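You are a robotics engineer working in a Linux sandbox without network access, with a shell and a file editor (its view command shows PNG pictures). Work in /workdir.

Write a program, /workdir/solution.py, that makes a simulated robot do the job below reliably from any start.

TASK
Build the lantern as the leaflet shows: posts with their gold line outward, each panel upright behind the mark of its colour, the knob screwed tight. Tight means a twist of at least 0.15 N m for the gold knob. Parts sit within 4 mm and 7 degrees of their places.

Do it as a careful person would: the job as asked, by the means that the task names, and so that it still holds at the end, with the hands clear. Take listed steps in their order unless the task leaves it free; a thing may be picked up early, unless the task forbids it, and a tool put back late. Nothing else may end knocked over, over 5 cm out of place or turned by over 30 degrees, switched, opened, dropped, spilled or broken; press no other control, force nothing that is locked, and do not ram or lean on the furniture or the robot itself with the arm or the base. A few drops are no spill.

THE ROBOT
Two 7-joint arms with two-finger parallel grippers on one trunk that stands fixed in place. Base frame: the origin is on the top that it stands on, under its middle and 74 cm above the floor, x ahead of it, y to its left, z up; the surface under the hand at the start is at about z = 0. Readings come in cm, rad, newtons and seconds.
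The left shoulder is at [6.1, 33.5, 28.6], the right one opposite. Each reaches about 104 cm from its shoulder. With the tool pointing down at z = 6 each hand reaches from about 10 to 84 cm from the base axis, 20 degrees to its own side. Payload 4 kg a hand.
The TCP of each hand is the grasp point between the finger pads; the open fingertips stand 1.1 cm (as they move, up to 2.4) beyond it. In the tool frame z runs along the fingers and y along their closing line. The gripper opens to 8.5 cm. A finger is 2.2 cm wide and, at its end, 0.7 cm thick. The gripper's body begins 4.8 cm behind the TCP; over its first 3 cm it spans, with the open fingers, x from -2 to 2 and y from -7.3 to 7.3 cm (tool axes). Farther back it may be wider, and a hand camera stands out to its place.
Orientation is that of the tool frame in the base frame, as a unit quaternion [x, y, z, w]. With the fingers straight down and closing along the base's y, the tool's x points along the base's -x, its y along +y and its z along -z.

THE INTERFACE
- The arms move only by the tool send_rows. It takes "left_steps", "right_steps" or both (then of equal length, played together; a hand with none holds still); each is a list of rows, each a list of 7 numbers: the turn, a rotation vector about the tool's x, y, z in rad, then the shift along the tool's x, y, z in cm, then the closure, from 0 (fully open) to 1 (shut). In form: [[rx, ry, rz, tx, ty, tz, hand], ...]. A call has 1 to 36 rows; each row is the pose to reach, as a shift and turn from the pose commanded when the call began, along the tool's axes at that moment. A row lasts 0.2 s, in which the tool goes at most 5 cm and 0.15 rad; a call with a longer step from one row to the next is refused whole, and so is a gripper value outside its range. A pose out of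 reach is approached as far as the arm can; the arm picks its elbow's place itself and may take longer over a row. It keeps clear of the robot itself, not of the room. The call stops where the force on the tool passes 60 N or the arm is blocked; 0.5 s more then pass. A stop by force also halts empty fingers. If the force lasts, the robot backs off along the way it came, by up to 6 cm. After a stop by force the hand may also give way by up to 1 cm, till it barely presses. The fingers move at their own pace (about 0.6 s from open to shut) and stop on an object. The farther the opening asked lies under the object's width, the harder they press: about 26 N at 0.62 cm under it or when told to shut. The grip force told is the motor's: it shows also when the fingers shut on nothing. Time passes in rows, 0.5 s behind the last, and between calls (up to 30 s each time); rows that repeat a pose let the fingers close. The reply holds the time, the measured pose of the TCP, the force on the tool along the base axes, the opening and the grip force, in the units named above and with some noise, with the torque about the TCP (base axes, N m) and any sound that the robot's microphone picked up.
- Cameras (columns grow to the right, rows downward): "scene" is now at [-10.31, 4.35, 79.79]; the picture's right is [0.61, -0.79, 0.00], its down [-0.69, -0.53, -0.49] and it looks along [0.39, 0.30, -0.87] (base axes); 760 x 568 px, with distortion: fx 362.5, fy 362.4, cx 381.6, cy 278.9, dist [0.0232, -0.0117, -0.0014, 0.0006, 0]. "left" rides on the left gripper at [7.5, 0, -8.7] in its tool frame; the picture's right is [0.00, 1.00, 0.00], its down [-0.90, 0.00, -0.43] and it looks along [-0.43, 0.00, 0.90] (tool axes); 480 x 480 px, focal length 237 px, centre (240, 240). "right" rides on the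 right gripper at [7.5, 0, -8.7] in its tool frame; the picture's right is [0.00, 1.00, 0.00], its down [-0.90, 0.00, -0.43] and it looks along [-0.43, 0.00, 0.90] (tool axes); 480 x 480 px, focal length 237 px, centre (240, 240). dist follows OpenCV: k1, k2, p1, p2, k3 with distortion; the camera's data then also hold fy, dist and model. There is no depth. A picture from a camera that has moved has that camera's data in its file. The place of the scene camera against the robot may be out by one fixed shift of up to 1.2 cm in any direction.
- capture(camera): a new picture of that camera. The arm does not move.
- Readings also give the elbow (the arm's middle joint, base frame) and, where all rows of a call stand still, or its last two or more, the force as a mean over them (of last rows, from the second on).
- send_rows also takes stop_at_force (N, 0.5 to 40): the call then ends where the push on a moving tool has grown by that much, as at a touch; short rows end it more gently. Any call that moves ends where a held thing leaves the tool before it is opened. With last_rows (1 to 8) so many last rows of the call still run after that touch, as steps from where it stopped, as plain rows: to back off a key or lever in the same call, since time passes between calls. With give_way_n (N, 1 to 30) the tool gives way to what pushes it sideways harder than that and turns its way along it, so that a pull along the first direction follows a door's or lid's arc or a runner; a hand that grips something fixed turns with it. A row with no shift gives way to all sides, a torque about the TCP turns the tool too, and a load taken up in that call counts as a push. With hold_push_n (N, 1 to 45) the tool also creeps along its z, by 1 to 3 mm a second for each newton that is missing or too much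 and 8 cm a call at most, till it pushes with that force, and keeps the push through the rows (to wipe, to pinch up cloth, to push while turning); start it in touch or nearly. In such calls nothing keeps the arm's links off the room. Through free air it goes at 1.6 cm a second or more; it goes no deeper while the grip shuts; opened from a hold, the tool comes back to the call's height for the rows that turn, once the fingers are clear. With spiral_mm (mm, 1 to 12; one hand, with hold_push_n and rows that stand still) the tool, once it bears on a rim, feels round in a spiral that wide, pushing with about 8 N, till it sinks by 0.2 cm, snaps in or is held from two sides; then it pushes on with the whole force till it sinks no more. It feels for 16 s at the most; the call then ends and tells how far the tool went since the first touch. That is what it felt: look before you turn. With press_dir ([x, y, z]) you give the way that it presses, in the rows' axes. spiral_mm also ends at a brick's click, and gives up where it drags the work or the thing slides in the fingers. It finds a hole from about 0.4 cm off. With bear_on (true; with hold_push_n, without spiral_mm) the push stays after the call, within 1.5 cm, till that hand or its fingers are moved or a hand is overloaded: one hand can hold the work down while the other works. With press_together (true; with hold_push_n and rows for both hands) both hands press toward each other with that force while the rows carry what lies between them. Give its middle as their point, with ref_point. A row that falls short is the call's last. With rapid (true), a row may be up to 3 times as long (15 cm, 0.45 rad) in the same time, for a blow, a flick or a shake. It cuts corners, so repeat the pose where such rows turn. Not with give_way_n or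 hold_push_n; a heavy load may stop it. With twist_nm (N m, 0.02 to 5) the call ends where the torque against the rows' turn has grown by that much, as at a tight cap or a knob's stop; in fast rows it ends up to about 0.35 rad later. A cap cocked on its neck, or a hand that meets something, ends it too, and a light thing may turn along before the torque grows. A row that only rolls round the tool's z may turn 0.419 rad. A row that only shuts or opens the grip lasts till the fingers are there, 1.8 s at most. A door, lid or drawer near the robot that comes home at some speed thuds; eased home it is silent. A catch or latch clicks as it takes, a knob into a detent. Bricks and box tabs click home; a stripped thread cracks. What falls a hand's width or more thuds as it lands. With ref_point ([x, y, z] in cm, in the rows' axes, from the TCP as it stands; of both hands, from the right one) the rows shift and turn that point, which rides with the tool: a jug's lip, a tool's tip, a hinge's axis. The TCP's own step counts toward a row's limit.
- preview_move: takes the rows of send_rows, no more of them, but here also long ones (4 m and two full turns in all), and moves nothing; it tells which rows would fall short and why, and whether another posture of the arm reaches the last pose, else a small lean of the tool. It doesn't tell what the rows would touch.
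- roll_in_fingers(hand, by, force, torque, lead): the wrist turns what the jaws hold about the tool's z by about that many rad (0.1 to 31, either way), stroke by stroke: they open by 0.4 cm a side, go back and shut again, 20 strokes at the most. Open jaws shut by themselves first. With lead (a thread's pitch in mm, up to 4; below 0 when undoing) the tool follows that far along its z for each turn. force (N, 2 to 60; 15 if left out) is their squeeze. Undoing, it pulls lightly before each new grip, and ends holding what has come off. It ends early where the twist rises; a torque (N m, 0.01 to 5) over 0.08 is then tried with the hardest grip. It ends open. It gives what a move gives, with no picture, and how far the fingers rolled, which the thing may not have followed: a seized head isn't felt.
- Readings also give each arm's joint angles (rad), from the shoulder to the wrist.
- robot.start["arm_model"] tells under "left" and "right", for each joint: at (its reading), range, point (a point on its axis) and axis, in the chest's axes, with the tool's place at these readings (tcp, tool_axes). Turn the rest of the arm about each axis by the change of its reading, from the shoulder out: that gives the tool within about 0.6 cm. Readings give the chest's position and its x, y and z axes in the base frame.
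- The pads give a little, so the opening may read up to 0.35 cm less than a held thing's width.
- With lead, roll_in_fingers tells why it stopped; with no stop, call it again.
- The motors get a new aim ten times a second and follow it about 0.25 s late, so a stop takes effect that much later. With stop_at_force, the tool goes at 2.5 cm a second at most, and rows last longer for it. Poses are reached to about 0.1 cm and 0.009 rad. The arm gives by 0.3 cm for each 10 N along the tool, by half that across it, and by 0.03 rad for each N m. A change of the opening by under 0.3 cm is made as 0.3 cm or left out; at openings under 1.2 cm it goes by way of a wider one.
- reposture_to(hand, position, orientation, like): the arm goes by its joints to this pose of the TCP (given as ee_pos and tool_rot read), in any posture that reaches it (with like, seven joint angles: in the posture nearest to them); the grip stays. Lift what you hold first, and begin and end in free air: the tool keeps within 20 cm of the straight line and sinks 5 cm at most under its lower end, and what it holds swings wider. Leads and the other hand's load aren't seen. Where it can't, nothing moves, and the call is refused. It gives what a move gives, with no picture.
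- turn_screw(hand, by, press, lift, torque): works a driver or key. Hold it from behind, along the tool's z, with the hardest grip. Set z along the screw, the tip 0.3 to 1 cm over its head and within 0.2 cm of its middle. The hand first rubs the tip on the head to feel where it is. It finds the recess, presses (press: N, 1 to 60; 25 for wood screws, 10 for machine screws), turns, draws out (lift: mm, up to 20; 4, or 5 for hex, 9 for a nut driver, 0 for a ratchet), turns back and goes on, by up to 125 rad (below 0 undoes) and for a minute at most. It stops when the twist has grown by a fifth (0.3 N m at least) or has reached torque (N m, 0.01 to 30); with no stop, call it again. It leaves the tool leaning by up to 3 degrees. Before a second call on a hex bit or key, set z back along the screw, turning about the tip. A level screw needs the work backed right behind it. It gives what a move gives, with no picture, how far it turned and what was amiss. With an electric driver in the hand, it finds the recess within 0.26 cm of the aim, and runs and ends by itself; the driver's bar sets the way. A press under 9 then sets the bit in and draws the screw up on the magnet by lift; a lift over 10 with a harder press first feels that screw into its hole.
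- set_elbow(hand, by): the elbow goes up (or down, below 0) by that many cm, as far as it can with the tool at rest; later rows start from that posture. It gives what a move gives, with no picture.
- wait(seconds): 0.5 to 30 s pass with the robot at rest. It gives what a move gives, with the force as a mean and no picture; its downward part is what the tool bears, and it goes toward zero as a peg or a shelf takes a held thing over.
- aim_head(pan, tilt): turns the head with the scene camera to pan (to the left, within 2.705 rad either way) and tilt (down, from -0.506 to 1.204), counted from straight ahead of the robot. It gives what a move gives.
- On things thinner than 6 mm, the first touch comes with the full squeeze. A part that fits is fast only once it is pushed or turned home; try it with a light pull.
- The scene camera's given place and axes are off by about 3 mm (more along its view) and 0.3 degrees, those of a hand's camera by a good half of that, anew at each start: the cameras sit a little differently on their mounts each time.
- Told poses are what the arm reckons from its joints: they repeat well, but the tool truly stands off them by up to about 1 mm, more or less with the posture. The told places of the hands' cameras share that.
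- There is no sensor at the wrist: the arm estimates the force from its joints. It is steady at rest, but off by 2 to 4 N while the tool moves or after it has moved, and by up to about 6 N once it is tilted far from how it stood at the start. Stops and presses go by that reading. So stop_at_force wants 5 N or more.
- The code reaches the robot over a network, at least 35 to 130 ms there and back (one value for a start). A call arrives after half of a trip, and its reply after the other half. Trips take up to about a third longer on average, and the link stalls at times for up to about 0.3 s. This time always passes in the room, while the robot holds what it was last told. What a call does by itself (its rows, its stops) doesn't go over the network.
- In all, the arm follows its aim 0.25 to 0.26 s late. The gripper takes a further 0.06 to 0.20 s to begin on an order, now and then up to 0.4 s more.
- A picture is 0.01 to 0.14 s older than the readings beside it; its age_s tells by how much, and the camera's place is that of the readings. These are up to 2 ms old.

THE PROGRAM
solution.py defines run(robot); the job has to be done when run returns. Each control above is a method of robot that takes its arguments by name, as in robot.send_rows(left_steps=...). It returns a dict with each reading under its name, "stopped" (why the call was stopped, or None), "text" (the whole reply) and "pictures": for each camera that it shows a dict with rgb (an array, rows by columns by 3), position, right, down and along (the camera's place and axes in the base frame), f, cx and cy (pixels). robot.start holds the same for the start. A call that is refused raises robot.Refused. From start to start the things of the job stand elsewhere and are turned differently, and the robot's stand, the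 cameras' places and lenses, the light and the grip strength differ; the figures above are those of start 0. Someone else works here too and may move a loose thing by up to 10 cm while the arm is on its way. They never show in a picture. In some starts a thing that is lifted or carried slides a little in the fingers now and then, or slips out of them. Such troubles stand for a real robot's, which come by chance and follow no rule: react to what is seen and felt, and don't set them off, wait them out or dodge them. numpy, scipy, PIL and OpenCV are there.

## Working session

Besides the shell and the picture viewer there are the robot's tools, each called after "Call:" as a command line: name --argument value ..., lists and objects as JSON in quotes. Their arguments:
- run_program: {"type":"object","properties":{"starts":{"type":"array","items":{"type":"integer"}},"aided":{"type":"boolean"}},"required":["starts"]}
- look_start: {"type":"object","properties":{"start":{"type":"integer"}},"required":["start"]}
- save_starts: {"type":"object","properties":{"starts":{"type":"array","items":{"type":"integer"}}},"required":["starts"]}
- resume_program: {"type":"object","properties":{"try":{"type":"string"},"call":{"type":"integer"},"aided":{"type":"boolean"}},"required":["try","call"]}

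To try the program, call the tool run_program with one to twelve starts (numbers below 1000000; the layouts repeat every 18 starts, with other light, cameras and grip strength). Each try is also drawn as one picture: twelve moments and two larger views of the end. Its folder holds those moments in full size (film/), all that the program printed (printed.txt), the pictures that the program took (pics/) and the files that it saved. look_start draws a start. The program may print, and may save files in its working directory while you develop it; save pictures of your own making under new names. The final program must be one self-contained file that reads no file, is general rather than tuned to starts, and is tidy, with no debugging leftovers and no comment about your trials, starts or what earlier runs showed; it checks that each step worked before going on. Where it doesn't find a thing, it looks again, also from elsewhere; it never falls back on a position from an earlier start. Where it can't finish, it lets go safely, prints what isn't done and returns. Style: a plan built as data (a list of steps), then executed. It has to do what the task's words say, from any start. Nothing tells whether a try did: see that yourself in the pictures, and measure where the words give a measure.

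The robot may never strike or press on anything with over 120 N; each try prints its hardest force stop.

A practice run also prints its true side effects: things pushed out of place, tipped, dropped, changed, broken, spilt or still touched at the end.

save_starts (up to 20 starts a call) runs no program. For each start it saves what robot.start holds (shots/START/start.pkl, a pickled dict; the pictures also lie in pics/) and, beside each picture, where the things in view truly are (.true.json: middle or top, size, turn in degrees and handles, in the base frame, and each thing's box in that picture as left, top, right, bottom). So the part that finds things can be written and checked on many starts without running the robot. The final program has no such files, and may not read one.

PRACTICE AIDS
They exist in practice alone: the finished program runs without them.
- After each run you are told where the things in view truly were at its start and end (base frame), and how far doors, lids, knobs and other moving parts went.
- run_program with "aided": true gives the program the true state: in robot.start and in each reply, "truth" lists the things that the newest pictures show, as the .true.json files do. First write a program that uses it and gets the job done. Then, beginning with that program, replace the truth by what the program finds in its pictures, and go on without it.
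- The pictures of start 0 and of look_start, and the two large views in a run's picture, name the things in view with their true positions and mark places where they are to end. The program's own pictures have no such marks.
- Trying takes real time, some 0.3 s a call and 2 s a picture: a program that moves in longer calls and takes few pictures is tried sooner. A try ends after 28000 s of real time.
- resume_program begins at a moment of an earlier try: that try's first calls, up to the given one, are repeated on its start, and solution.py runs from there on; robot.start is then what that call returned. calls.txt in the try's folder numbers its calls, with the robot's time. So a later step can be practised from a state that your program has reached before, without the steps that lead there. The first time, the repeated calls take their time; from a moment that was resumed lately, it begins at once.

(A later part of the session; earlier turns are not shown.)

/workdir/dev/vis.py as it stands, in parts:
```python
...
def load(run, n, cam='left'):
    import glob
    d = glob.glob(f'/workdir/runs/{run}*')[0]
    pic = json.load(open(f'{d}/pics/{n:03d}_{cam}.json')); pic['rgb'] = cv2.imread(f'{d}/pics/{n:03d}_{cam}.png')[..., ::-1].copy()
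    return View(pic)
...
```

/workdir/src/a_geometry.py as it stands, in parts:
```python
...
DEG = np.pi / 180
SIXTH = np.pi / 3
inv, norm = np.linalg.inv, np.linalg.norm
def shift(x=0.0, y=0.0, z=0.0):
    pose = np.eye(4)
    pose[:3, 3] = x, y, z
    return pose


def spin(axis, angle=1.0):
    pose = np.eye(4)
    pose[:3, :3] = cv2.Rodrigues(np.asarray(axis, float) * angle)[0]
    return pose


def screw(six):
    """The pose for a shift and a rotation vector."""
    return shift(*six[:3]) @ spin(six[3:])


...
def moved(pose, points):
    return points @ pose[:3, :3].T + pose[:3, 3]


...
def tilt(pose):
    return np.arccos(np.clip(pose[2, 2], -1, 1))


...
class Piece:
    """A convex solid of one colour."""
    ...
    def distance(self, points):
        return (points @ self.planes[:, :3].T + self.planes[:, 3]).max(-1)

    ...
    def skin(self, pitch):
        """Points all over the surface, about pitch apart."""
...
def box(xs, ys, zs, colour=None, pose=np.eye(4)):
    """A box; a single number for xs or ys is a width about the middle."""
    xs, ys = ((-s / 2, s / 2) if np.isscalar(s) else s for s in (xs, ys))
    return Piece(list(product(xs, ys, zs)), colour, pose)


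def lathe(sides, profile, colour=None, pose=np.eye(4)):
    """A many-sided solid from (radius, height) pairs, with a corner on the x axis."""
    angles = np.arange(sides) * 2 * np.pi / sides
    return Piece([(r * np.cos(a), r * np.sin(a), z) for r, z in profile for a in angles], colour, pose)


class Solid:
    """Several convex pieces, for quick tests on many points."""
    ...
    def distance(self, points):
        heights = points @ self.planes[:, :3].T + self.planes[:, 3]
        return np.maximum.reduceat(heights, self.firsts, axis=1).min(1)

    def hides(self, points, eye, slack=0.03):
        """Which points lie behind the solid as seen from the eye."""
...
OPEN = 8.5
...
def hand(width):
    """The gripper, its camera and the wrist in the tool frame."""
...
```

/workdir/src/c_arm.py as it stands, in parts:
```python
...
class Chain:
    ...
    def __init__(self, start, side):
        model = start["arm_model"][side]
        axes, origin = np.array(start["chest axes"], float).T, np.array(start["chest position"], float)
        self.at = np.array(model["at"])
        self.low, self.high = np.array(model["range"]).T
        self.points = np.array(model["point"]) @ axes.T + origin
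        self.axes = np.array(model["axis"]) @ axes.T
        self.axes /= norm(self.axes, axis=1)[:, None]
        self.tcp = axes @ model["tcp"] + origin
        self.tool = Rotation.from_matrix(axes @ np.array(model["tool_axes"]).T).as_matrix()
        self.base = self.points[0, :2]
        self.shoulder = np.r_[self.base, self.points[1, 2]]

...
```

```bash
cd /workdir/src
cat > b_things.py <<'E'
# ---------------------------------------------------------------- the things

FOOT_TOP, ROD_TOP, RING = 2.0, 19.7, 7.2
TENON, SHOULDER, POST_LENGTH = 1.4, 12.35, 13.6
PANEL_HEIGHT, PLATE, ROOF_TOP = 10.8, 0.8, 4.6
CROWN_SEAT = FOOT_TOP - TENON + SHOULDER
CORNERS = [spin(Z, k * SIXTH) @ shift(RING) for k in range(6)]
SIDES = [spin(Z, (k + 0.5) * SIXTH) for k in range(6)]
POST_SLOTS = [shift(x, y, 0.9) for x, y in product((-2.5, 2.5), (-5.5, 0, 5.5))]
PANEL_SLOTS = [shift(x, y, 0.6) for x, y in product((-4.2, 4.2), (-4.0, 0, 4.0))]


def post_pieces():
    body = (TENON, SHOULDER)
    core = [(0.61, 0), (0.234, 0.655), (-0.684, 0.125), (-0.684, -0.125), (0.234, -0.655)]
    pieces = [Piece([(x, y, z) for x, y in core for z in body], "red"),
              box(1.08, 1.08, (0, TENON), "tan"),
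              lathe(4, [(0.495, SHOULDER), (0.495, POST_LENGTH - 0.4), (0.18, POST_LENGTH)], "tan", spin(Z, np.pi / 4))]
    for side, rail in product((-1, 1), ((0.28, 0.53), (-0.53, -0.28))):
        pieces.append(box((0.3, 0.96), rail, body, "red", spin(Z, side * 2 * SIXTH)))
    return pieces


class Shape:
    """What all things of one kind share: their solid, edges and points to look at."""

    def __init__(self, pieces, prints=(), repeat=2 * np.pi, pitch=1.0, rests=(np.eye(4),)):
        self.solid, self.repeat, self.rests = Solid(pieces), repeat, rests
        self.skin = np.concatenate([piece.skin(min(pitch, 1.0) * (3 if pitch > 2 else 0.8)) for piece in pieces])
        edges, probes = [], []
        for piece in [*pieces, *prints]:
            for a, b, first, second in piece.edges():
                count = max(1, int(round(norm(b - a) / pitch * 2)))
                if norm(b - a) > 0.1 and (piece in pieces or min(a[2], b[2]) > piece.corners[:, 2].mean()):
                    edges += [(a + (b - a) * (k + 0.5) / count, (b - a) / norm(b - a), first, second)
                              for k in range(count)]
            for point in piece.skin(pitch):
                heights = piece.planes @ np.r_[point, 1]
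                normal = piece.planes[heights > -1e-3, :3].mean(0)
                point = point + (piece.corners.mean(0) - point) * (0.12 if piece in pieces else 0.4)
                probes.append((point, normal, piece.colour))
        edges = np.array(edges)
        point, _, first, second = edges.transpose(1, 0, 2)
        bare = [self.solid.distance(point + 0.02 * way) > 0
                for way in (first + second, 2 * first - second, 2 * second - first)]
        self.edges = edges[np.all(bare, axis=0) | (first[:, 2] > 0.99) & (self.solid.distance(point) > 0.005)]
        self.probes, self.normals, self.colours = map(np.array, zip(*probes))


SHAPES = {
    "foot": Shape([lathe(6, [(9.2, 0), (9.2, FOOT_TOP)], "brown"), lathe(8, [(0.3, FOOT_TOP), (0.3, ROD_TOP)], "any")],
                  [box(1.2, 1.2, (FOOT_TOP - 0.01, FOOT_TOP + 0.01), "any", corner) for corner in CORNERS]
                  + [box((6.8, 7.68), 3.68, (FOOT_TOP - 0.01, FOOT_TOP + 0.01), "mark", side) for side in SIDES], SIXTH),
    "crown": Shape([lathe(6, [(9.0, 0), (9.0, PLATE)], "brown"), lathe(6, [(2.0, PLATE), (2.0, 2.55), (1.72, 2.8)], "brown")],
                   [box(0.86, 0.86, (PLATE - 0.01, PLATE + 0.01), "brown", corner) for corner in CORNERS], SIXTH),
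    "roof": Shape([lathe(6, [(10.0, 0), (10.0, 0.8), (2.4, 3.2)], "red"), lathe(20, [(1.46, 3.2), (1.46, ROOF_TOP)], "red")],
                  repeat=SIXTH),
    "lamp": Shape([lathe(20, [(1.95, 0), (1.95, 2.6)], "white"), lathe(20, [(1.56, 2.6), (1.32, 4.0), (0.78, 4.8)], "gold")],
                  repeat=0, pitch=0.7),
    "knob": Shape([lathe(20, [(1.37, 0), (1.37, 1.35), (0.65, 1.75)], "gold"),
                   lathe(20, [(0.6, 1.75), (0.88, 2.4), (0.1, 3.3)], "gold")],
                  repeat=0, pitch=0.6, rests=(np.eye(4), shift(-1, 0, 1.33) @ spin(Y, np.pi / 2))),
    "post": Shape(post_pieces(), pitch=0.6),
    "panel": Shape([box(6.2, 0.4, (0, PANEL_HEIGHT), "any")], repeat=np.pi, pitch=0.8),
    "post rack": Shape([box(9.5, 15.9, (0, 2.4), "tan")], repeat=np.pi),
    "panel rack": Shape([box(17.0, 11.5, (0, 2.2), "tan")], repeat=np.pi),
    "carton": Shape([box(22.0, 15.0, (0, 12.0), "tan")], repeat=np.pi, pitch=2.5),
    "leaflet": Shape([Piece([(x, y, z) for x, z in ((7, 0), (-7, 0), (-7, 26.6)) for y in (-21, 21)], "white")], pitch=2.5),
}


class Thing:
    """One thing in the room; it moves with its holder, if it has one."""

    def __init__(self, kind, pose, holder=None):
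        self.kind, self.shape, self.pose = kind, SHAPES[kind], pose
        self.holder, self.load, self.colour = None, [], None
        self.put_on(holder)

    def put_on(self, holder):
        if self.holder:
            self.holder.load.remove(self)
        if holder:
            holder.load.append(self)
        self.holder = holder

    @property
    def group(self):
        return [self, *self.load]

    @property
    def place(self):
        return self.pose[:3, 3]

    def move_to(self, pose):
        change = pose @ inv(self.pose)
        for thing in self.group:
            thing.pose = change @ thing.pose
E
cat > d_vision.py <<'E'
# ---------------------------------------------------------------- pictures

COLOURS = ["table", "any", "red", "brown", "tan", "white", "gold", "mark"]


def ramp(value, low, high):
    return np.clip((value - low) / (high - low), 0, 1)


def colour_maps(rgb, free):
    """How much each pixel speaks for (+) or against (-) each colour, judged against the blue table."""
    logs = np.log(rgb + 4)
    blue = free & (logs[..., 2] - logs[..., 0] > 0.2) & (logs[..., 2] - logs[..., 1] > 0.07) & (rgb[..., 2] > 45)
    if blue.sum() > 3000:
        logs = logs - np.median(logs[blue], axis=0) + np.log([104, 128, 154])
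    warm, cool, light = logs[..., 0] - logs[..., 1], logs[..., 2] - logs[..., 1], logs[..., 1] - np.log(128)
    table = ramp(cool - warm, 0.14, 0.26) * ramp(cool, 0.03, 0.1)
    red = ramp(warm, 0.4, 0.65) * ramp(light + warm, -0.55, -0.3)
    brown = ramp(warm, -0.02, 0.08) * ramp(light + warm, 0.2, -0.1) * ramp(cool, -0.4, -0.25) * (1 - red)
    yellow = ramp(warm, 0.0, 0.08) * ramp(warm, 0.65, 0.45)
    tan = yellow * ramp(cool, -0.1, -0.2) * ramp(cool, -0.85, -0.65) * ramp(light, -0.9, -0.5)
    gold = yellow * ramp(cool, -0.35, -0.6)
    white = ramp(abs(warm), 0.18, 0.1) * ramp(abs(cool + 0.05), 0.25, 0.15) * ramp(light, -0.1, 0.15)
    against = [1 - table, red, brown, tan, white, gold, np.maximum(red, ramp(light, 0.1, 0.3) * (1 - table))]
    return np.stack([1.3 * table - 0.3] + [colour - table for colour in against], -1).astype(np.float32)


@lru_cache(None)
def hand_mask(width, eye, focal, size):
    """Which pixels of the hand camera the hand itself leaves free."""
    eye = np.reshape(eye, (4, 4))
    u, v = np.meshgrid(*[(np.arange(0, size, 4) + 2 - size / 2) / focal] * 2)
    far = moved(eye, 40 * np.c_[u.ravel(), v.ravel(), np.ones(u.size)])
    hidden = Solid(hand(width).pieces[:-3]).hides(far, eye[:3, 3], slack=-0.15).reshape(u.shape)
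    return cv2.resize(hidden.astype(np.float32), (size, size)) == 0


class Picture:
    """A picture of the hand camera; mount is the shared correction to the camera's told pose."""

    def __init__(self, data, tool, width, mount):
        self.told = shift(*data["position"])
        self.told[:3, :3] = Rotation.from_matrix(np.array([data["right"], data["down"], data["along"]]).T).as_matrix()
        self.mount, self.focal = mount, data["f"]
        self.centre = np.array([data["cx"], data["cy"]]) - 0.5
        self.size = len(data["rgb"])
        self.rgb = cv2.GaussianBlur(np.asarray(data["rgb"], np.float32), (0, 0), 0.7)
        eye = tuple((inv(tool) @ self.told).round(2).ravel())
        self.free = hand_mask(round(min(width, OPEN), 1), eye, self.focal, self.size)
        self.maps = colour_maps(self.rgb, self.free)

    @property
    def pose(self):
        return self.told @ screw(self.mount)

    def pixels(self, points):
        local = moved(inv(self.pose), points)
        return local[..., :2] / np.maximum(local[..., 2:], 0.01) * self.focal + self.centre

    def cells(self, points, free):
        """The nearest row and column for each point, and whether the picture shows that place."""
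        u, v = np.moveaxis(np.clip(self.pixels(points) + 0.5, 0, self.size - 1).astype(int), -1, 0)
        return v, u, (np.minimum(u, v) > 2) & (np.maximum(u, v) < self.size - 3) & free[v, u]

    def sample(self, pixels):
        flat = pixels.reshape(len(pixels), -1, 2).astype(np.float32)
        return cv2.remap(self.rgb, flat, None, cv2.INTER_LINEAR, borderMode=cv2.BORDER_REPLICATE).reshape(*pixels.shape[:-1], 3)

    def shows(self, points, things):
        """Which points are in view and hidden by none of the things."""
        shown = self.cells(points, self.free)[2]
        for thing in things:
            back = inv(thing.pose)
            shown[shown] = ~thing.shape.solid.hides(moved(back, points[shown]), moved(back, self.pose[:3, 3]))
        return shown

    def without(self, things):
        """The free pixels that show none of the things."""
        free = self.free.astype(np.uint8)
        for thing in things:
            for piece in thing.shape.solid.pieces:
                points = moved(thing.pose, piece.corners)
                if moved(inv(self.pose), points)[:, 2].min() > 1:
                    cv2.fillConvexPoly(free, cv2.convexHull(self.pixels(points).round().astype(np.int32)), 0)
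        return free > 0


# ---------------------------------------------------------------- finding things by colour

def probes_of(thing, rest):
    """Points to look at on a thing in a resting pose, and on the table round it, with their colours."""
    parts = [(rest @ inv(thing.pose) @ member.pose, member.shape) for member in thing.group]
    points = np.concatenate([moved(pose, shape.probes) for pose, shape in parts])
    normals = np.concatenate([shape.normals @ pose[:3, :3].T for pose, shape in parts])
    colours = np.array([COLOURS.index(colour) for _, shape in parts for colour in shape.colours])
    outline = moved(rest, thing.shape.solid.corners)[:, :2]
    outline = outline[ConvexHull(outline).vertices]
    for a, b in zip(outline, np.roll(outline, -1, 0)):
        out = np.r_[np.cross(b - a, [0, 0, 1])[:2], 0] / norm(b - a) if False else np.r_[b[1] - a[1], a[0] - b[0], 0] / norm(b - a)
        rim = np.c_[np.linspace(a, b, int(norm(b - a)) + 3)[1:-1], np.zeros(int(norm(b - a)) + 1)] + 0.7 * out
        points, normals = np.r_[points, rim], np.r_[normals, [out + 0.3 * Z] * len(rim)]
        colours = np.r_[colours, [0] * len(rim)]
    keep = np.flatnonzero(normals[:, 2] > -0.5)
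    keep = np.random.default_rng(0).permutation(keep)
    rank = np.array([(colours[keep[:i]] == colours[k]).sum() for i, k in enumerate(keep)])
    keep = keep[np.argsort(rank, kind="stable")][:min(200, (rank < 80).sum())]
    return points[keep], normals[keep], colours[keep]


def colour_score(places, probes, pictures, masks):
    """How well the colours agree, from -1 to 1, for each (x, y, yaw)."""
    points, normals, colours = probes
    cos, sin = np.cos(places[:, 2:]), np.sin(places[:, 2:])

    def turned(v):
        return np.stack([cos * v[:, 0] - sin * v[:, 1], sin * v[:, 0] + cos * v[:, 1], 0 * cos + v[:, 2]], -1)

    points, normals = turned(points) + places[:, None] * (1, 1, 0), turned(normals)
    total, count = 0, 0
    for picture, mask in zip(pictures, masks):
        v, u, seen = picture.cells(points, mask)
        seen &= np.einsum("ijk,ijk->ij", normals, picture.pose[:3, 3] - points) > 0
        total, count = total + picture.maps[v, u, colours] * seen, count + seen
    kinds = np.unique(colours)[:, None] == colours
    return ((total @ kinds.T) / (count @ kinds.T + 0.15 * kinds.sum(1))).mean(1)


def search(thing, pictures, known, middle, radius):
    """The best place for a thing within a radius by its colours: (score, pose)."""
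    masks = [picture.without(known) for picture in pictures]
    taken = cKDTree(np.concatenate([[(1e3, 1e3)]] + [moved(t.pose, t.shape.skin)[:, :2] for t in known]))
    pitch = np.clip(thing.shape.solid.radius / 5, 0.7, 2.5)
    axis = np.arange(-radius, radius + pitch, pitch)
    grid = np.array([xy for xy in product(axis, axis) if np.hypot(*xy) <= radius]) + middle[:2]
    grid = grid[taken.query(grid)[0] > 1.0]
    rng, best = np.random.default_rng(0), (-1.0, thing.pose)
    for rest in thing.shape.rests:
        probes = probes_of(thing, rest)
        core = probes[0][:, :2][probes[2] > 0].mean(0)
        spots = [picture.cells(np.c_[grid, np.full(len(grid), 1.0)], mask) for picture, mask in zip(pictures, masks)]
        solid = sum(picture.maps[v, u, 1] * seen for picture, (v, u, seen) in zip(pictures, spots)) > 0
        repeat = thing.shape.repeat if tilt(rest) < 0.1 else 2 * np.pi
        yaws = np.arange(0, repeat + 1e-6, 0.2 if pitch > 1 else 0.5)
        places = np.array([(*xy, yaw) for xy in grid[solid] for yaw in yaws])
        if not len(places):
            continue
        for count, keep in ((12, 3000), (48, 300), (None, 12)):
            few = [array[:count] for array in probes]
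            scores = np.concatenate([colour_score(chunk, few, pictures, masks)
                                     for chunk in np.array_split(places, len(places) // 10000 + 1)])
            places = places[np.argsort(-scores)[:keep]]
        for spread in (0.6, 0.4, 0.25, 0.15, 0.1):
            steps = rng.normal(size=(15, *places.shape)) * spread * (pitch, pitch, 0.25 * (repeat > 0))
            places = np.r_[places, (places + steps).reshape(-1, 3)]
            scores = colour_score(places, probes, pictures, masks)
            places = places[np.argsort(-scores)[:12]]
        if scores.max() > best[0]:
            best = scores.max(), shift(*places[0, :2]) @ spin(Z, places[0, 2]) @ rest
    return best


# ---------------------------------------------------------------- fitting things by their edges

def find_edges(picture, things, around, reach):
    """Looks across each visible edge for the step in colour: points, pixel normals, pixels, found."""
    edges = np.concatenate([thing.shape.edges @ thing.pose[:3, :3].T + np.outer([1, 0, 0, 0], thing.place)
                            for thing in things])
    point, along, first, second = edges.transpose(1, 0, 2)
    sight = picture.pose[:3, 3] - point
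    sight /= norm(sight, axis=1)[:, None]
    facing = np.sort([(first * sight).sum(1), (second * sight).sum(1)], axis=0)
    keep = (facing[1] > 0) & ((facing[0] < 0) | (facing[0] > 0.15) & ((first * second).sum(1) < 0.6))
    keep &= abs((along * sight).sum(1)) < 0.97
    keep[keep] = picture.shows(point[keep], around)
    point, along = point[keep], along[keep]
    if not len(point):
        return point, np.zeros((0, 2)), np.zeros((0, 2)), np.zeros(0, bool)
    pixel = picture.pixels(point)
    tangent = picture.pixels(point + 0.01 * along) - pixel
    tangent /= norm(tangent, axis=1)[:, None]
    normal = tangent[:, ::-1] * (-1, 1)
    across = np.arange(-reach - 2, reach + 2.1, 0.25)
    spots = pixel[:, None, None] + normal[:, None, None] * across[:, None, None] + tangent[:, None, None] * [[-1], [0], [1]]
    profile = picture.sample(spots).mean(2)
    slope, across = norm(profile[:, 4:] - profile[:, :-4], axis=-1), across[2:-2]
    peaks = (slope >= np.roll(slope, 1, 1)) & (slope >= np.roll(slope, -1, 1)) & (abs(across) <= reach)
    best = (np.sqrt(slope) * peaks * np.exp(-(across / reach) ** 2)).argmax(1)
    height = (slope * peaks)[np.arange(len(best)), best]
    weight = np.clip(slope - 0.7 * height[:, None], 0, None) * (abs(across - across[best, None]) < 1.3) + 1e-9
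    offset = (weight * across).sum(1) / weight.sum(1)
    return point, normal, pixel + normal * offset[:, None], height > 3


def fit(thing, pictures, around, play, mount_play=None, reaches=(5, 3, 2, 1.5, 1.5), members=None):
    """Moves a thing until its edges lie on those in the pictures; gives the share that do.

    play is how far it is likely to be off along and about the base axes.
    With mount_play the camera's mount is corrected along with it.
    """
    play = np.r_[play, np.zeros(6) if mount_play is None else mount_play]
    change, share = np.zeros(12), 0.0
    for reach in reaches:
        rows, misses, expected = [], [], 0
        for picture in pictures:
            point, normal, pixel, found = find_edges(picture, members or thing.group, around, reach)
            expected += len(point)
            point, normal, pixel, eye = point[found], normal[found], pixel[found], picture.pose
            local = moved(inv(eye), point)
            slope = np.c_[normal, -(normal * local[:, :2]).sum(1) / local[:, 2]] * picture.focal / local[:, 2:]
            push = slope @ eye[:3, :3].T
            rows.append(np.c_[push, np.cross(point - thing.place, push), -slope, -np.cross(local, slope)])
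            misses.append(((pixel - picture.pixels(point)) * normal).sum(1))
        rows, misses = np.concatenate(rows) * play, np.concatenate(misses)
        if len(misses) < 8:
            return 0.0
        step = np.zeros(12)
        for scale in np.geomspace(reach, max(0.35, reach / 5), 6):
            weight = 1 / (1 + ((misses - rows @ step) / scale) ** 2) ** 2
            step = np.linalg.solve((rows.T * weight) @ rows + np.eye(12), (rows.T * weight) @ misses - change)
        share = (abs(misses - rows @ step) < 0.8).sum() / expected
        change += step
        step *= play
        thing.move_to(shift(*(thing.place + step[:3])) @ spin(step[3:6]) @ shift(*-thing.place) @ thing.pose)
        pictures[0].mount += step[6:]
    return share
E
cat > /workdir/dev/env.py <<'E'
import pickle, glob, json, time, sys
for f in ['a_geometry','b_things','c_arm','d_vision']+(['e_job'] if glob.glob('/workdir/src/e_job.py') else []): exec(compile(open(f'/workdir/src/{f}.py').read(), f, 'exec'))
np.set_printoptions(precision=3, suppress=True, linewidth=170)
def tool_of(r, side='left'):
    T = shift(*r[side+'_ee_pos']); T[:3,:3] = Rotation.from_quat(r[side+'_tool_rot']).as_matrix(); return T
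def survey(run):
    V = pickle.load(open(glob.glob(f'/workdir/runs/{run}/views.pkl')[0],'rb')); mount = np.zeros(6)
    truth = {}
    for p, r, t in V:
        for x in t or []: truth[(x['name'], tuple(x['centre']))] = x
    return [Picture(p, tool_of(r), r['left_gripper_width'], mount) for p, r, t in V], list(truth.values())
def true_thing(t):
    kind = t['name'].split()[-1]
    P = shift(t['centre'][0], t['centre'][1], t['foot_top_z'][0]) @ spin(Z, t['yaw']*DEG)
    if kind == 'post': P = P @ shift(0.16)
    if kind == 'knob' and t['tilt'] > 45: P = P @ shift(0, 1.65, 1.33) @ spin(X, np.pi/2)
    th = Thing(kind, P); th.colour = t['name'].split()[0]; return th
def overlay(pic, things, around=None, sc=2, crop=None):
    im = cv2.resize(np.clip(pic.rgb,0,255).astype(np.uint8), None, fx=sc, fy=sc, interpolation=cv2.INTER_CUBIC)
    if things:
        pt, n, px, f = find_edges(pic, things, around or things, 1.5)
        for a, b, ok in zip(pic.pixels(pt), px, f):
            cv2.circle(im, tuple(((a+.5)*sc).astype(int)), 1, (0,255,0) if ok and norm(a-b)<.8 else (255,0,255), -1)
    if crop is not None:
        c, h = ((pic.pixels(crop[0])+.5)*sc).astype(int), int(crop[1]*sc)
        im = np.pad(im, ((h,h),(h,h),(0,0))); c = np.clip(c, 0, 480*sc); im = im[c[1]:c[1]+2*h, c[0]:c[0]+2*h]
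    return im
def save(name, ims, cols):
    h = max(i.shape[0] for i in ims); w = max(i.shape[1] for i in ims); rows = (len(ims) + cols - 1) // cols
    M = np.zeros((rows * h, cols * w, 3), np.uint8)
    for k, i in enumerate(ims): M[k // cols * h:k // cols * h + i.shape[0], k % cols * w:k % cols * w + i.shape[1]] = i
    cv2.imwrite('/workdir/dev/'+name, M[..., ::-1])
E
cd /workdir/dev; cat > t6.py <<'E'
import time; t0=time.time()
exec(open('/workdir/dev/env.py').read())
print('load',time.time()-t0, {k:(len(s.edges),len(s.probes),len(s.skin)) for k,s in SHAPES.items()})
ims=[]
for s,k in [(0,1),(1,2),(3,3),(4,4),(6,2),(7,3)]:
    P,T=survey(f'010_start{s}')
    p=P[k]
    pal=np.array([(0,0,200),(0,0,0),(255,0,0),(110,50,20),(220,170,120),(255,255,255),(255,255,0)])
    m=p.maps[...,:7].copy(); m[...,1]=0.3
    im=pal[m.argmax(-1)].astype(np.uint8); im[~p.free]=(0,90,0)
    ims+=[p.rgb.astype(np.uint8),im]
save('a.png',ims,4)
E
python t6.py
```

```text
load 1.1844923496246338 {'foot': (606, 1037, 1386), 'crown': (318, 862, 1318), 'roof': (458, 972, 1473), 'lamp': (400, 330, 466), 'knob': (360, 146, 252), 'post': (446, 542, 1112), 'panel': (176, 189, 277), 'post rack': (224, 628, 1062), 'panel rack': (244, 784, 1260), 'carton': (160, 406, 260), 'leaflet': (214, 837, 603)}
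```

View /workdir/dev/a.png

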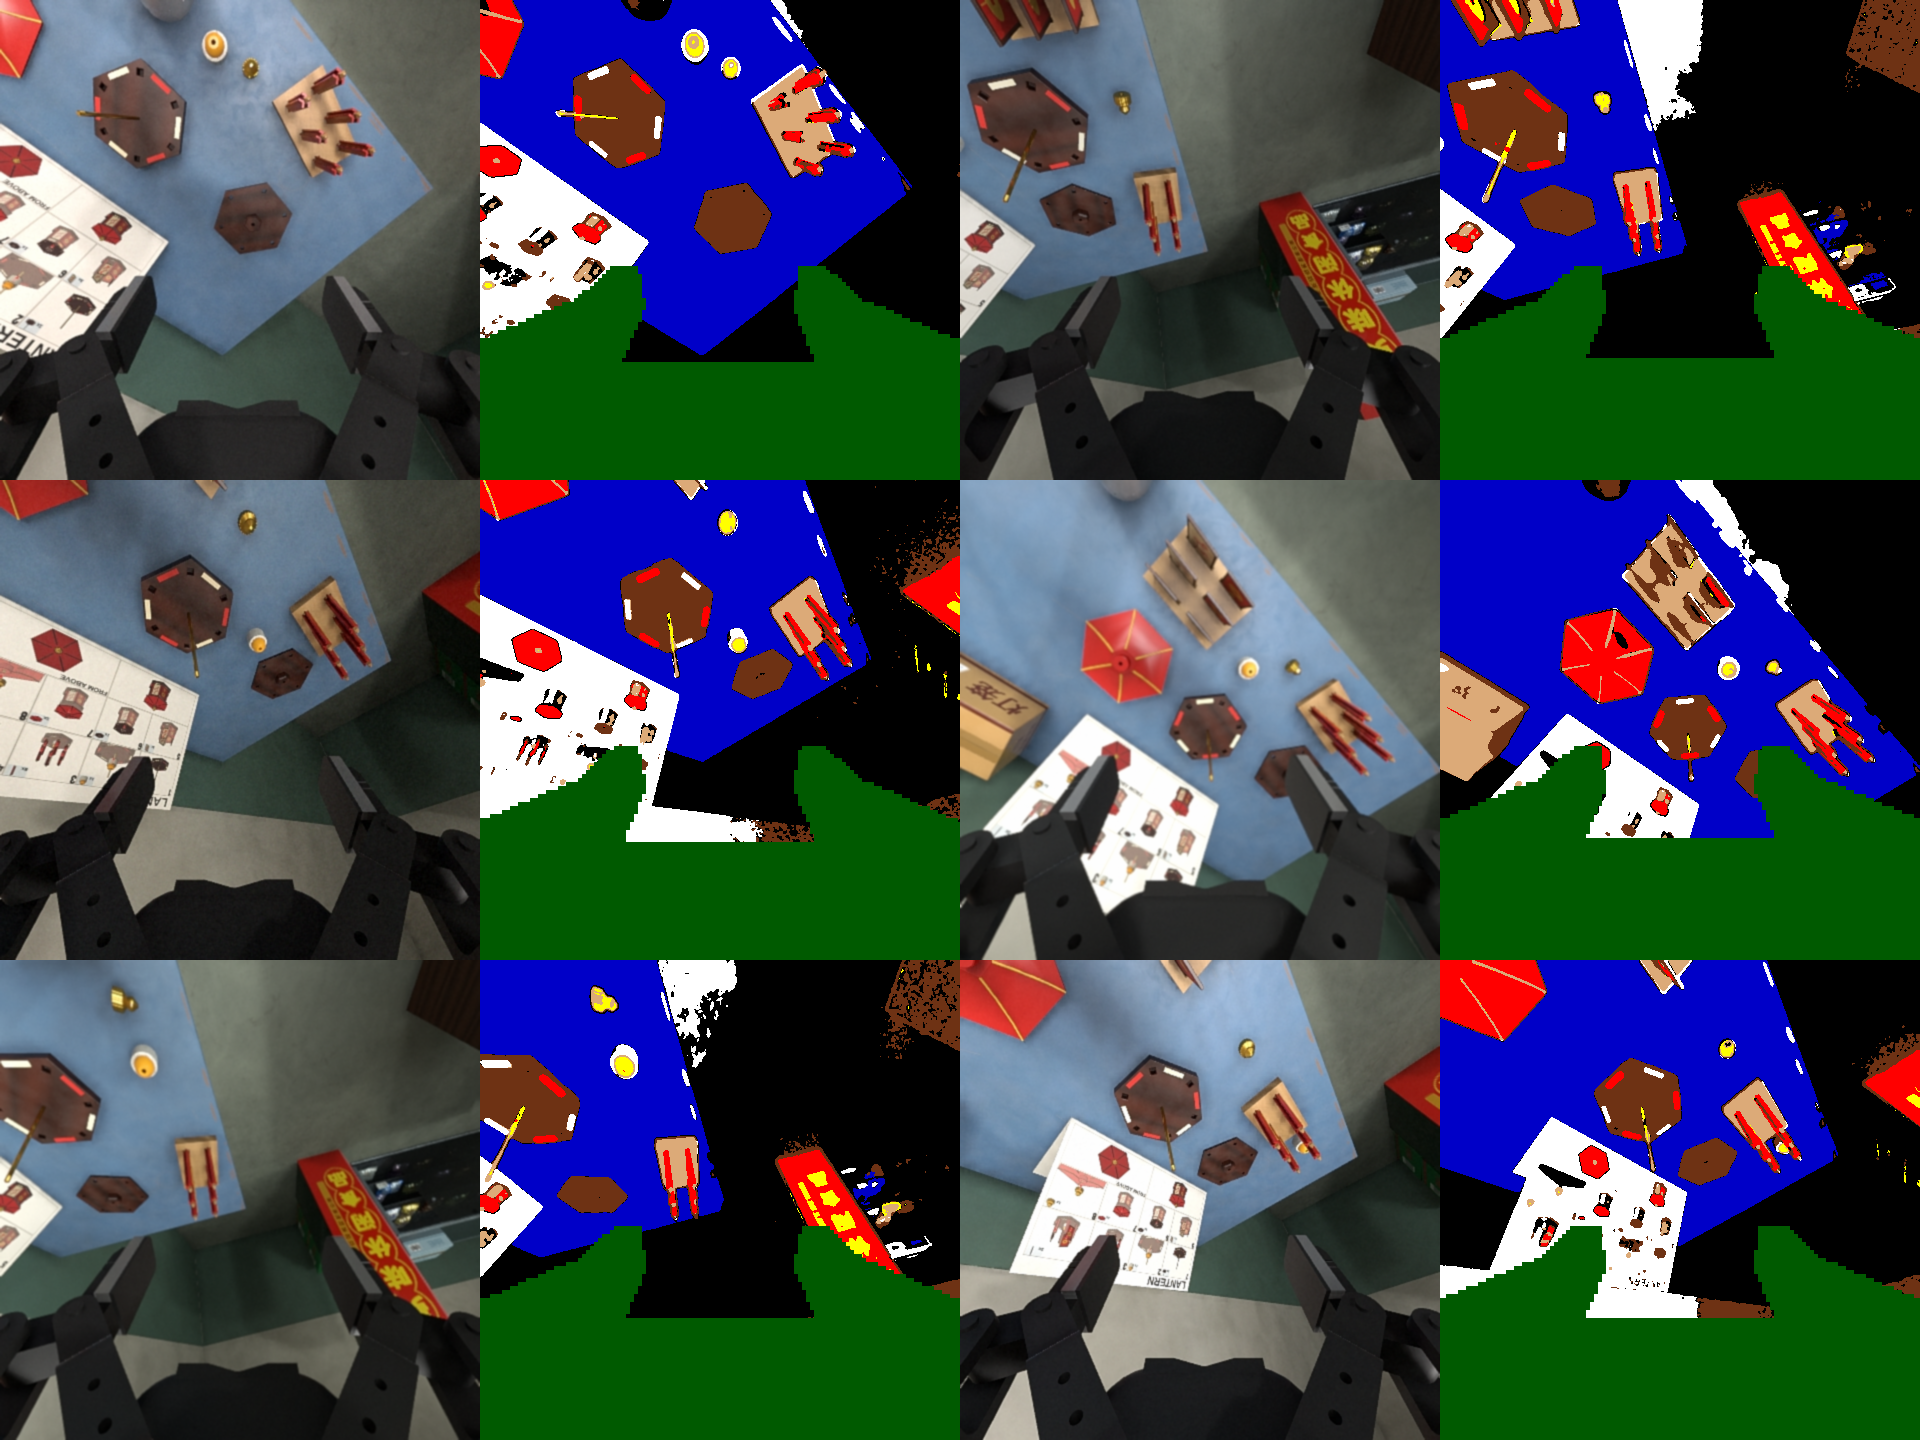

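```bash
cd /workdir/dev; cat > t6.py <<'E'
exec(open('/workdir/dev/env.py').read())
P,T=survey('010_start7'); p=P[3]
def at(uv,z):
    d=p.pose[:3,:3]@np.r_[(np.array(uv)-p.centre)/p.focal,1]; o=p.pose[:3,3]; return o+d*(z-o[2])/d[2]
a,b=at((112,159),0),at((247,232),0); print(a,b,norm(a-b))
e=(b-a)/norm(b-a); n=np.cross(e,Z)
for z in (24,26.6,29):
    c,d=at((50,312),z),at((230,330),z); print(z,norm(c-d),(c-a)@e,(c-a)@n,(d-a)@e,(d-a)@n)
c=at((73,210),0); print((c-a)@e,(c-a)@n)
E
python t6.py
```

```text
[58.158 31.792  0.   ] [86.642 63.118  0.   ] 42.338796637581055
24 47.54848301279191 0.833881061482896 20.33050923195226 48.37977648517335 19.834459660586425
26.6 41.95707388419584 -0.3749233698037535 14.159585506623797 41.57986720985254 13.72186831361848
29 36.79577315010718 -1.4907428448375908 8.463348221705214 35.303027878787184 8.07947630103269
-0.628831321983054 18.274951216952275
```

```bash
cd /workdir/dev; sed -i 's/out = np.r_\[np.cross(b - a, \[0, 0, 1\])\[:2\], 0\] \/ norm(b - a) if False else /out = /' ../src/d_vision.py; cat > t6.py <<'E'
exec(open('/workdir/dev/env.py').read())
def blank(kind):
    th=Thing(kind,np.eye(4))
    if kind=='post rack':
        for s in POST_SLOTS: Thing('post',s,th)
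    if kind=='panel rack':
        for s in PANEL_SLOTS: Thing('panel',s,th)
    return th
ims=[]; keep={}
for s in range(9):
    P,T=survey(f'010_start{s}'); known=[]; out=[]; t0=time.time()
    for kind in ['leaflet','roof','foot','crown','post rack','carton','panel rack','lamp','knob']:
        th=blank(kind)
        sc,pose=search(th,P,known,np.array([40,45]),65)
        th.move_to(pose); p0=th.place.copy()
        sh=fit(th,P,known+th.group,[1,1,0,0,0,.1],members=[th])
        known+=th.group
        c=[t for t in T if t['name'].endswith(kind)]
        err=min([norm(true_thing(t).place-th.place) for t in c]) if c else -1
        out.append('%s %.2f %.2f d%.1f e%.1f'%(kind[:6],sc,sh,norm(p0-th.place),err))
    print(s,'%.0fs'%(time.time()-t0),' | '.join(out))
    keep[s]=[(t.kind,t.pose) for t in known]
    ims.append(overlay(P[4],known,sc=2)[:640])
pickle.dump(keep,open('keep.pkl','wb'))
save('a.png',ims[:4],2)
E
python t6.py
```

```text
0 7s leafle 0.79 0.32 d0.5 e-1.0 | roof 0.86 0.82 d0.3 e0.1 | foot 0.63 0.69 d0.1 e0.1 | crown 0.95 0.78 d0.3 e0.1 | post r 0.62 0.97 d0.5 e-1.0 | carton 0.78 0.71 d0.7 e-1.0 | panel  0.67 0.88 d0.4 e-1.0 | lamp 0.69 0.54 d0.3 e0.5 | knob 0.79 0.61 d0.1 e-1.0
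1 8s leafle 0.84 0.51 d0.8 e-1.0 | roof 0.90 0.53 d0.2 e0.3 | foot 0.75 0.51 d0.4 e0.3 | crown 0.93 0.59 d0.2 e0.1 | post r 0.67 0.71 d1.0 e-1.0 | carton 0.80 0.50 d1.0 e0.5 | panel  0.65 0.57 d0.5 e-1.0 | lamp 0.79 0.60 d0.2 e0.4 | knob 0.77 0.51 d0.3 e-1.0
2 7s leafle 0.83 0.55 d0.9 e-1.0 | roof 0.89 0.66 d0.2 e0.2 | foot 0.78 0.75 d0.6 e0.2 | crown 0.91 0.73 d0.6 e0.1 | post r 0.72 0.69 d0.1 e-1.0 | carton 0.81 0.55 d1.2 e0.5 | panel  0.72 0.76 d0.2 e-1.0 | lamp 0.81 0.68 d0.1 e0.2 | knob 0.81 0.71 d0.1 e0.2
3 8s leafle 0.84 0.32 d0.5 e-1.0 | roof 0.88 0.57 d0.1 e0.2 | foot 0.74 0.71 d0.3 e0.2 | crown 0.83 0.42 d0.7 e1.0 | post r 0.73 0.81 d0.4 e-1.0 | carton 0.79 0.62 d0.7 e0.4 | panel  0.71 0.73 d0.1 e-1.0 | lamp 0.80 0.81 d0.1 e0.3 | knob 0.86 0.67 d0.1 e0.2
4 7s leafle 0.85 0.35 d0.8 e-1.0 | roof 0.86 0.73 d0.2 e0.1 | foot 0.72 0.70 d0.5 e0.1 | crown 0.88 0.76 d0.4 e0.2 | post r 0.67 0.78 d0.7 e-1.0 | carton 0.81 0.61 d0.5 e0.3 | panel  0.70 0.82 d0.5 e-1.0 | lamp 0.78 0.59 d0.2 e0.1 | knob 0.77 0.78 d0.2 e0.0
5 7s leafle 0.82 0.32 d0.8 e-1.0 | roof 0.91 0.52 d0.1 e0.5 | foot 0.82 0.68 d0.2 e0.6 | crown 0.83 0.65 d1.3 e0.5 | post r 0.70 0.61 d0.1 e-1.0 | carton 0.76 0.58 d1.4 e-1.0 | panel  0.70 0.61 d0.2 e-1.0 | lamp 0.77 0.57 d0.4 e0.8 | knob 0.67 0.52 d0.1 e-1.0
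6 8s leafle 0.83 0.30 d1.2 e-1.0 | roof 0.90 0.51 d0.2 e0.4 | foot 0.76 0.64 d0.7 e0.3 | crown 0.91 0.57 d0.5 e1.0 | post r 0.67 0.76 d0.2 e-1.0 | carton 0.79 0.65 d0.8 e0.5 | panel  0.71 0.61 d0.5 e-1.0 | lamp 0.78 0.60 d0.1 e0.4 | knob 0.64 0.63 d0.1 e0.5
7 8s leafle 0.82 0.38 d1.4 e-1.0 | roof 0.90 0.73 d0.3 e0.2 | foot 0.79 0.82 d0.6 e0.2 | crown 0.89 0.84 d0.5 e0.3 | post r 0.73 0.90 d0.7 e-1.0 | carton 0.76 0.58 d1.2 e-1.0 | panel  0.76 0.87 d0.3 e-1.0 | lamp 0.60 0.88 d0.1 e0.1 | knob 0.81 0.78 d0.0 e-1.0
8 8s leafle 0.86 0.29 d0.7 e-1.0 | roof 0.91 0.65 d0.1 e0.2 | foot 0.78 0.65 d0.5 e0.2 | crown 0.92 0.57 d0.5 e0.7 | post r 0.74 0.79 d0.2 e-1.0 | carton 0.80 0.64 d0.6 e-1.0 | panel  0.72 0.65 d0.3 e-1.0 | lamp 0.82 0.69 d0.0 e0.3 | knob 0.82 0.79 d0.1 e-1.0
```

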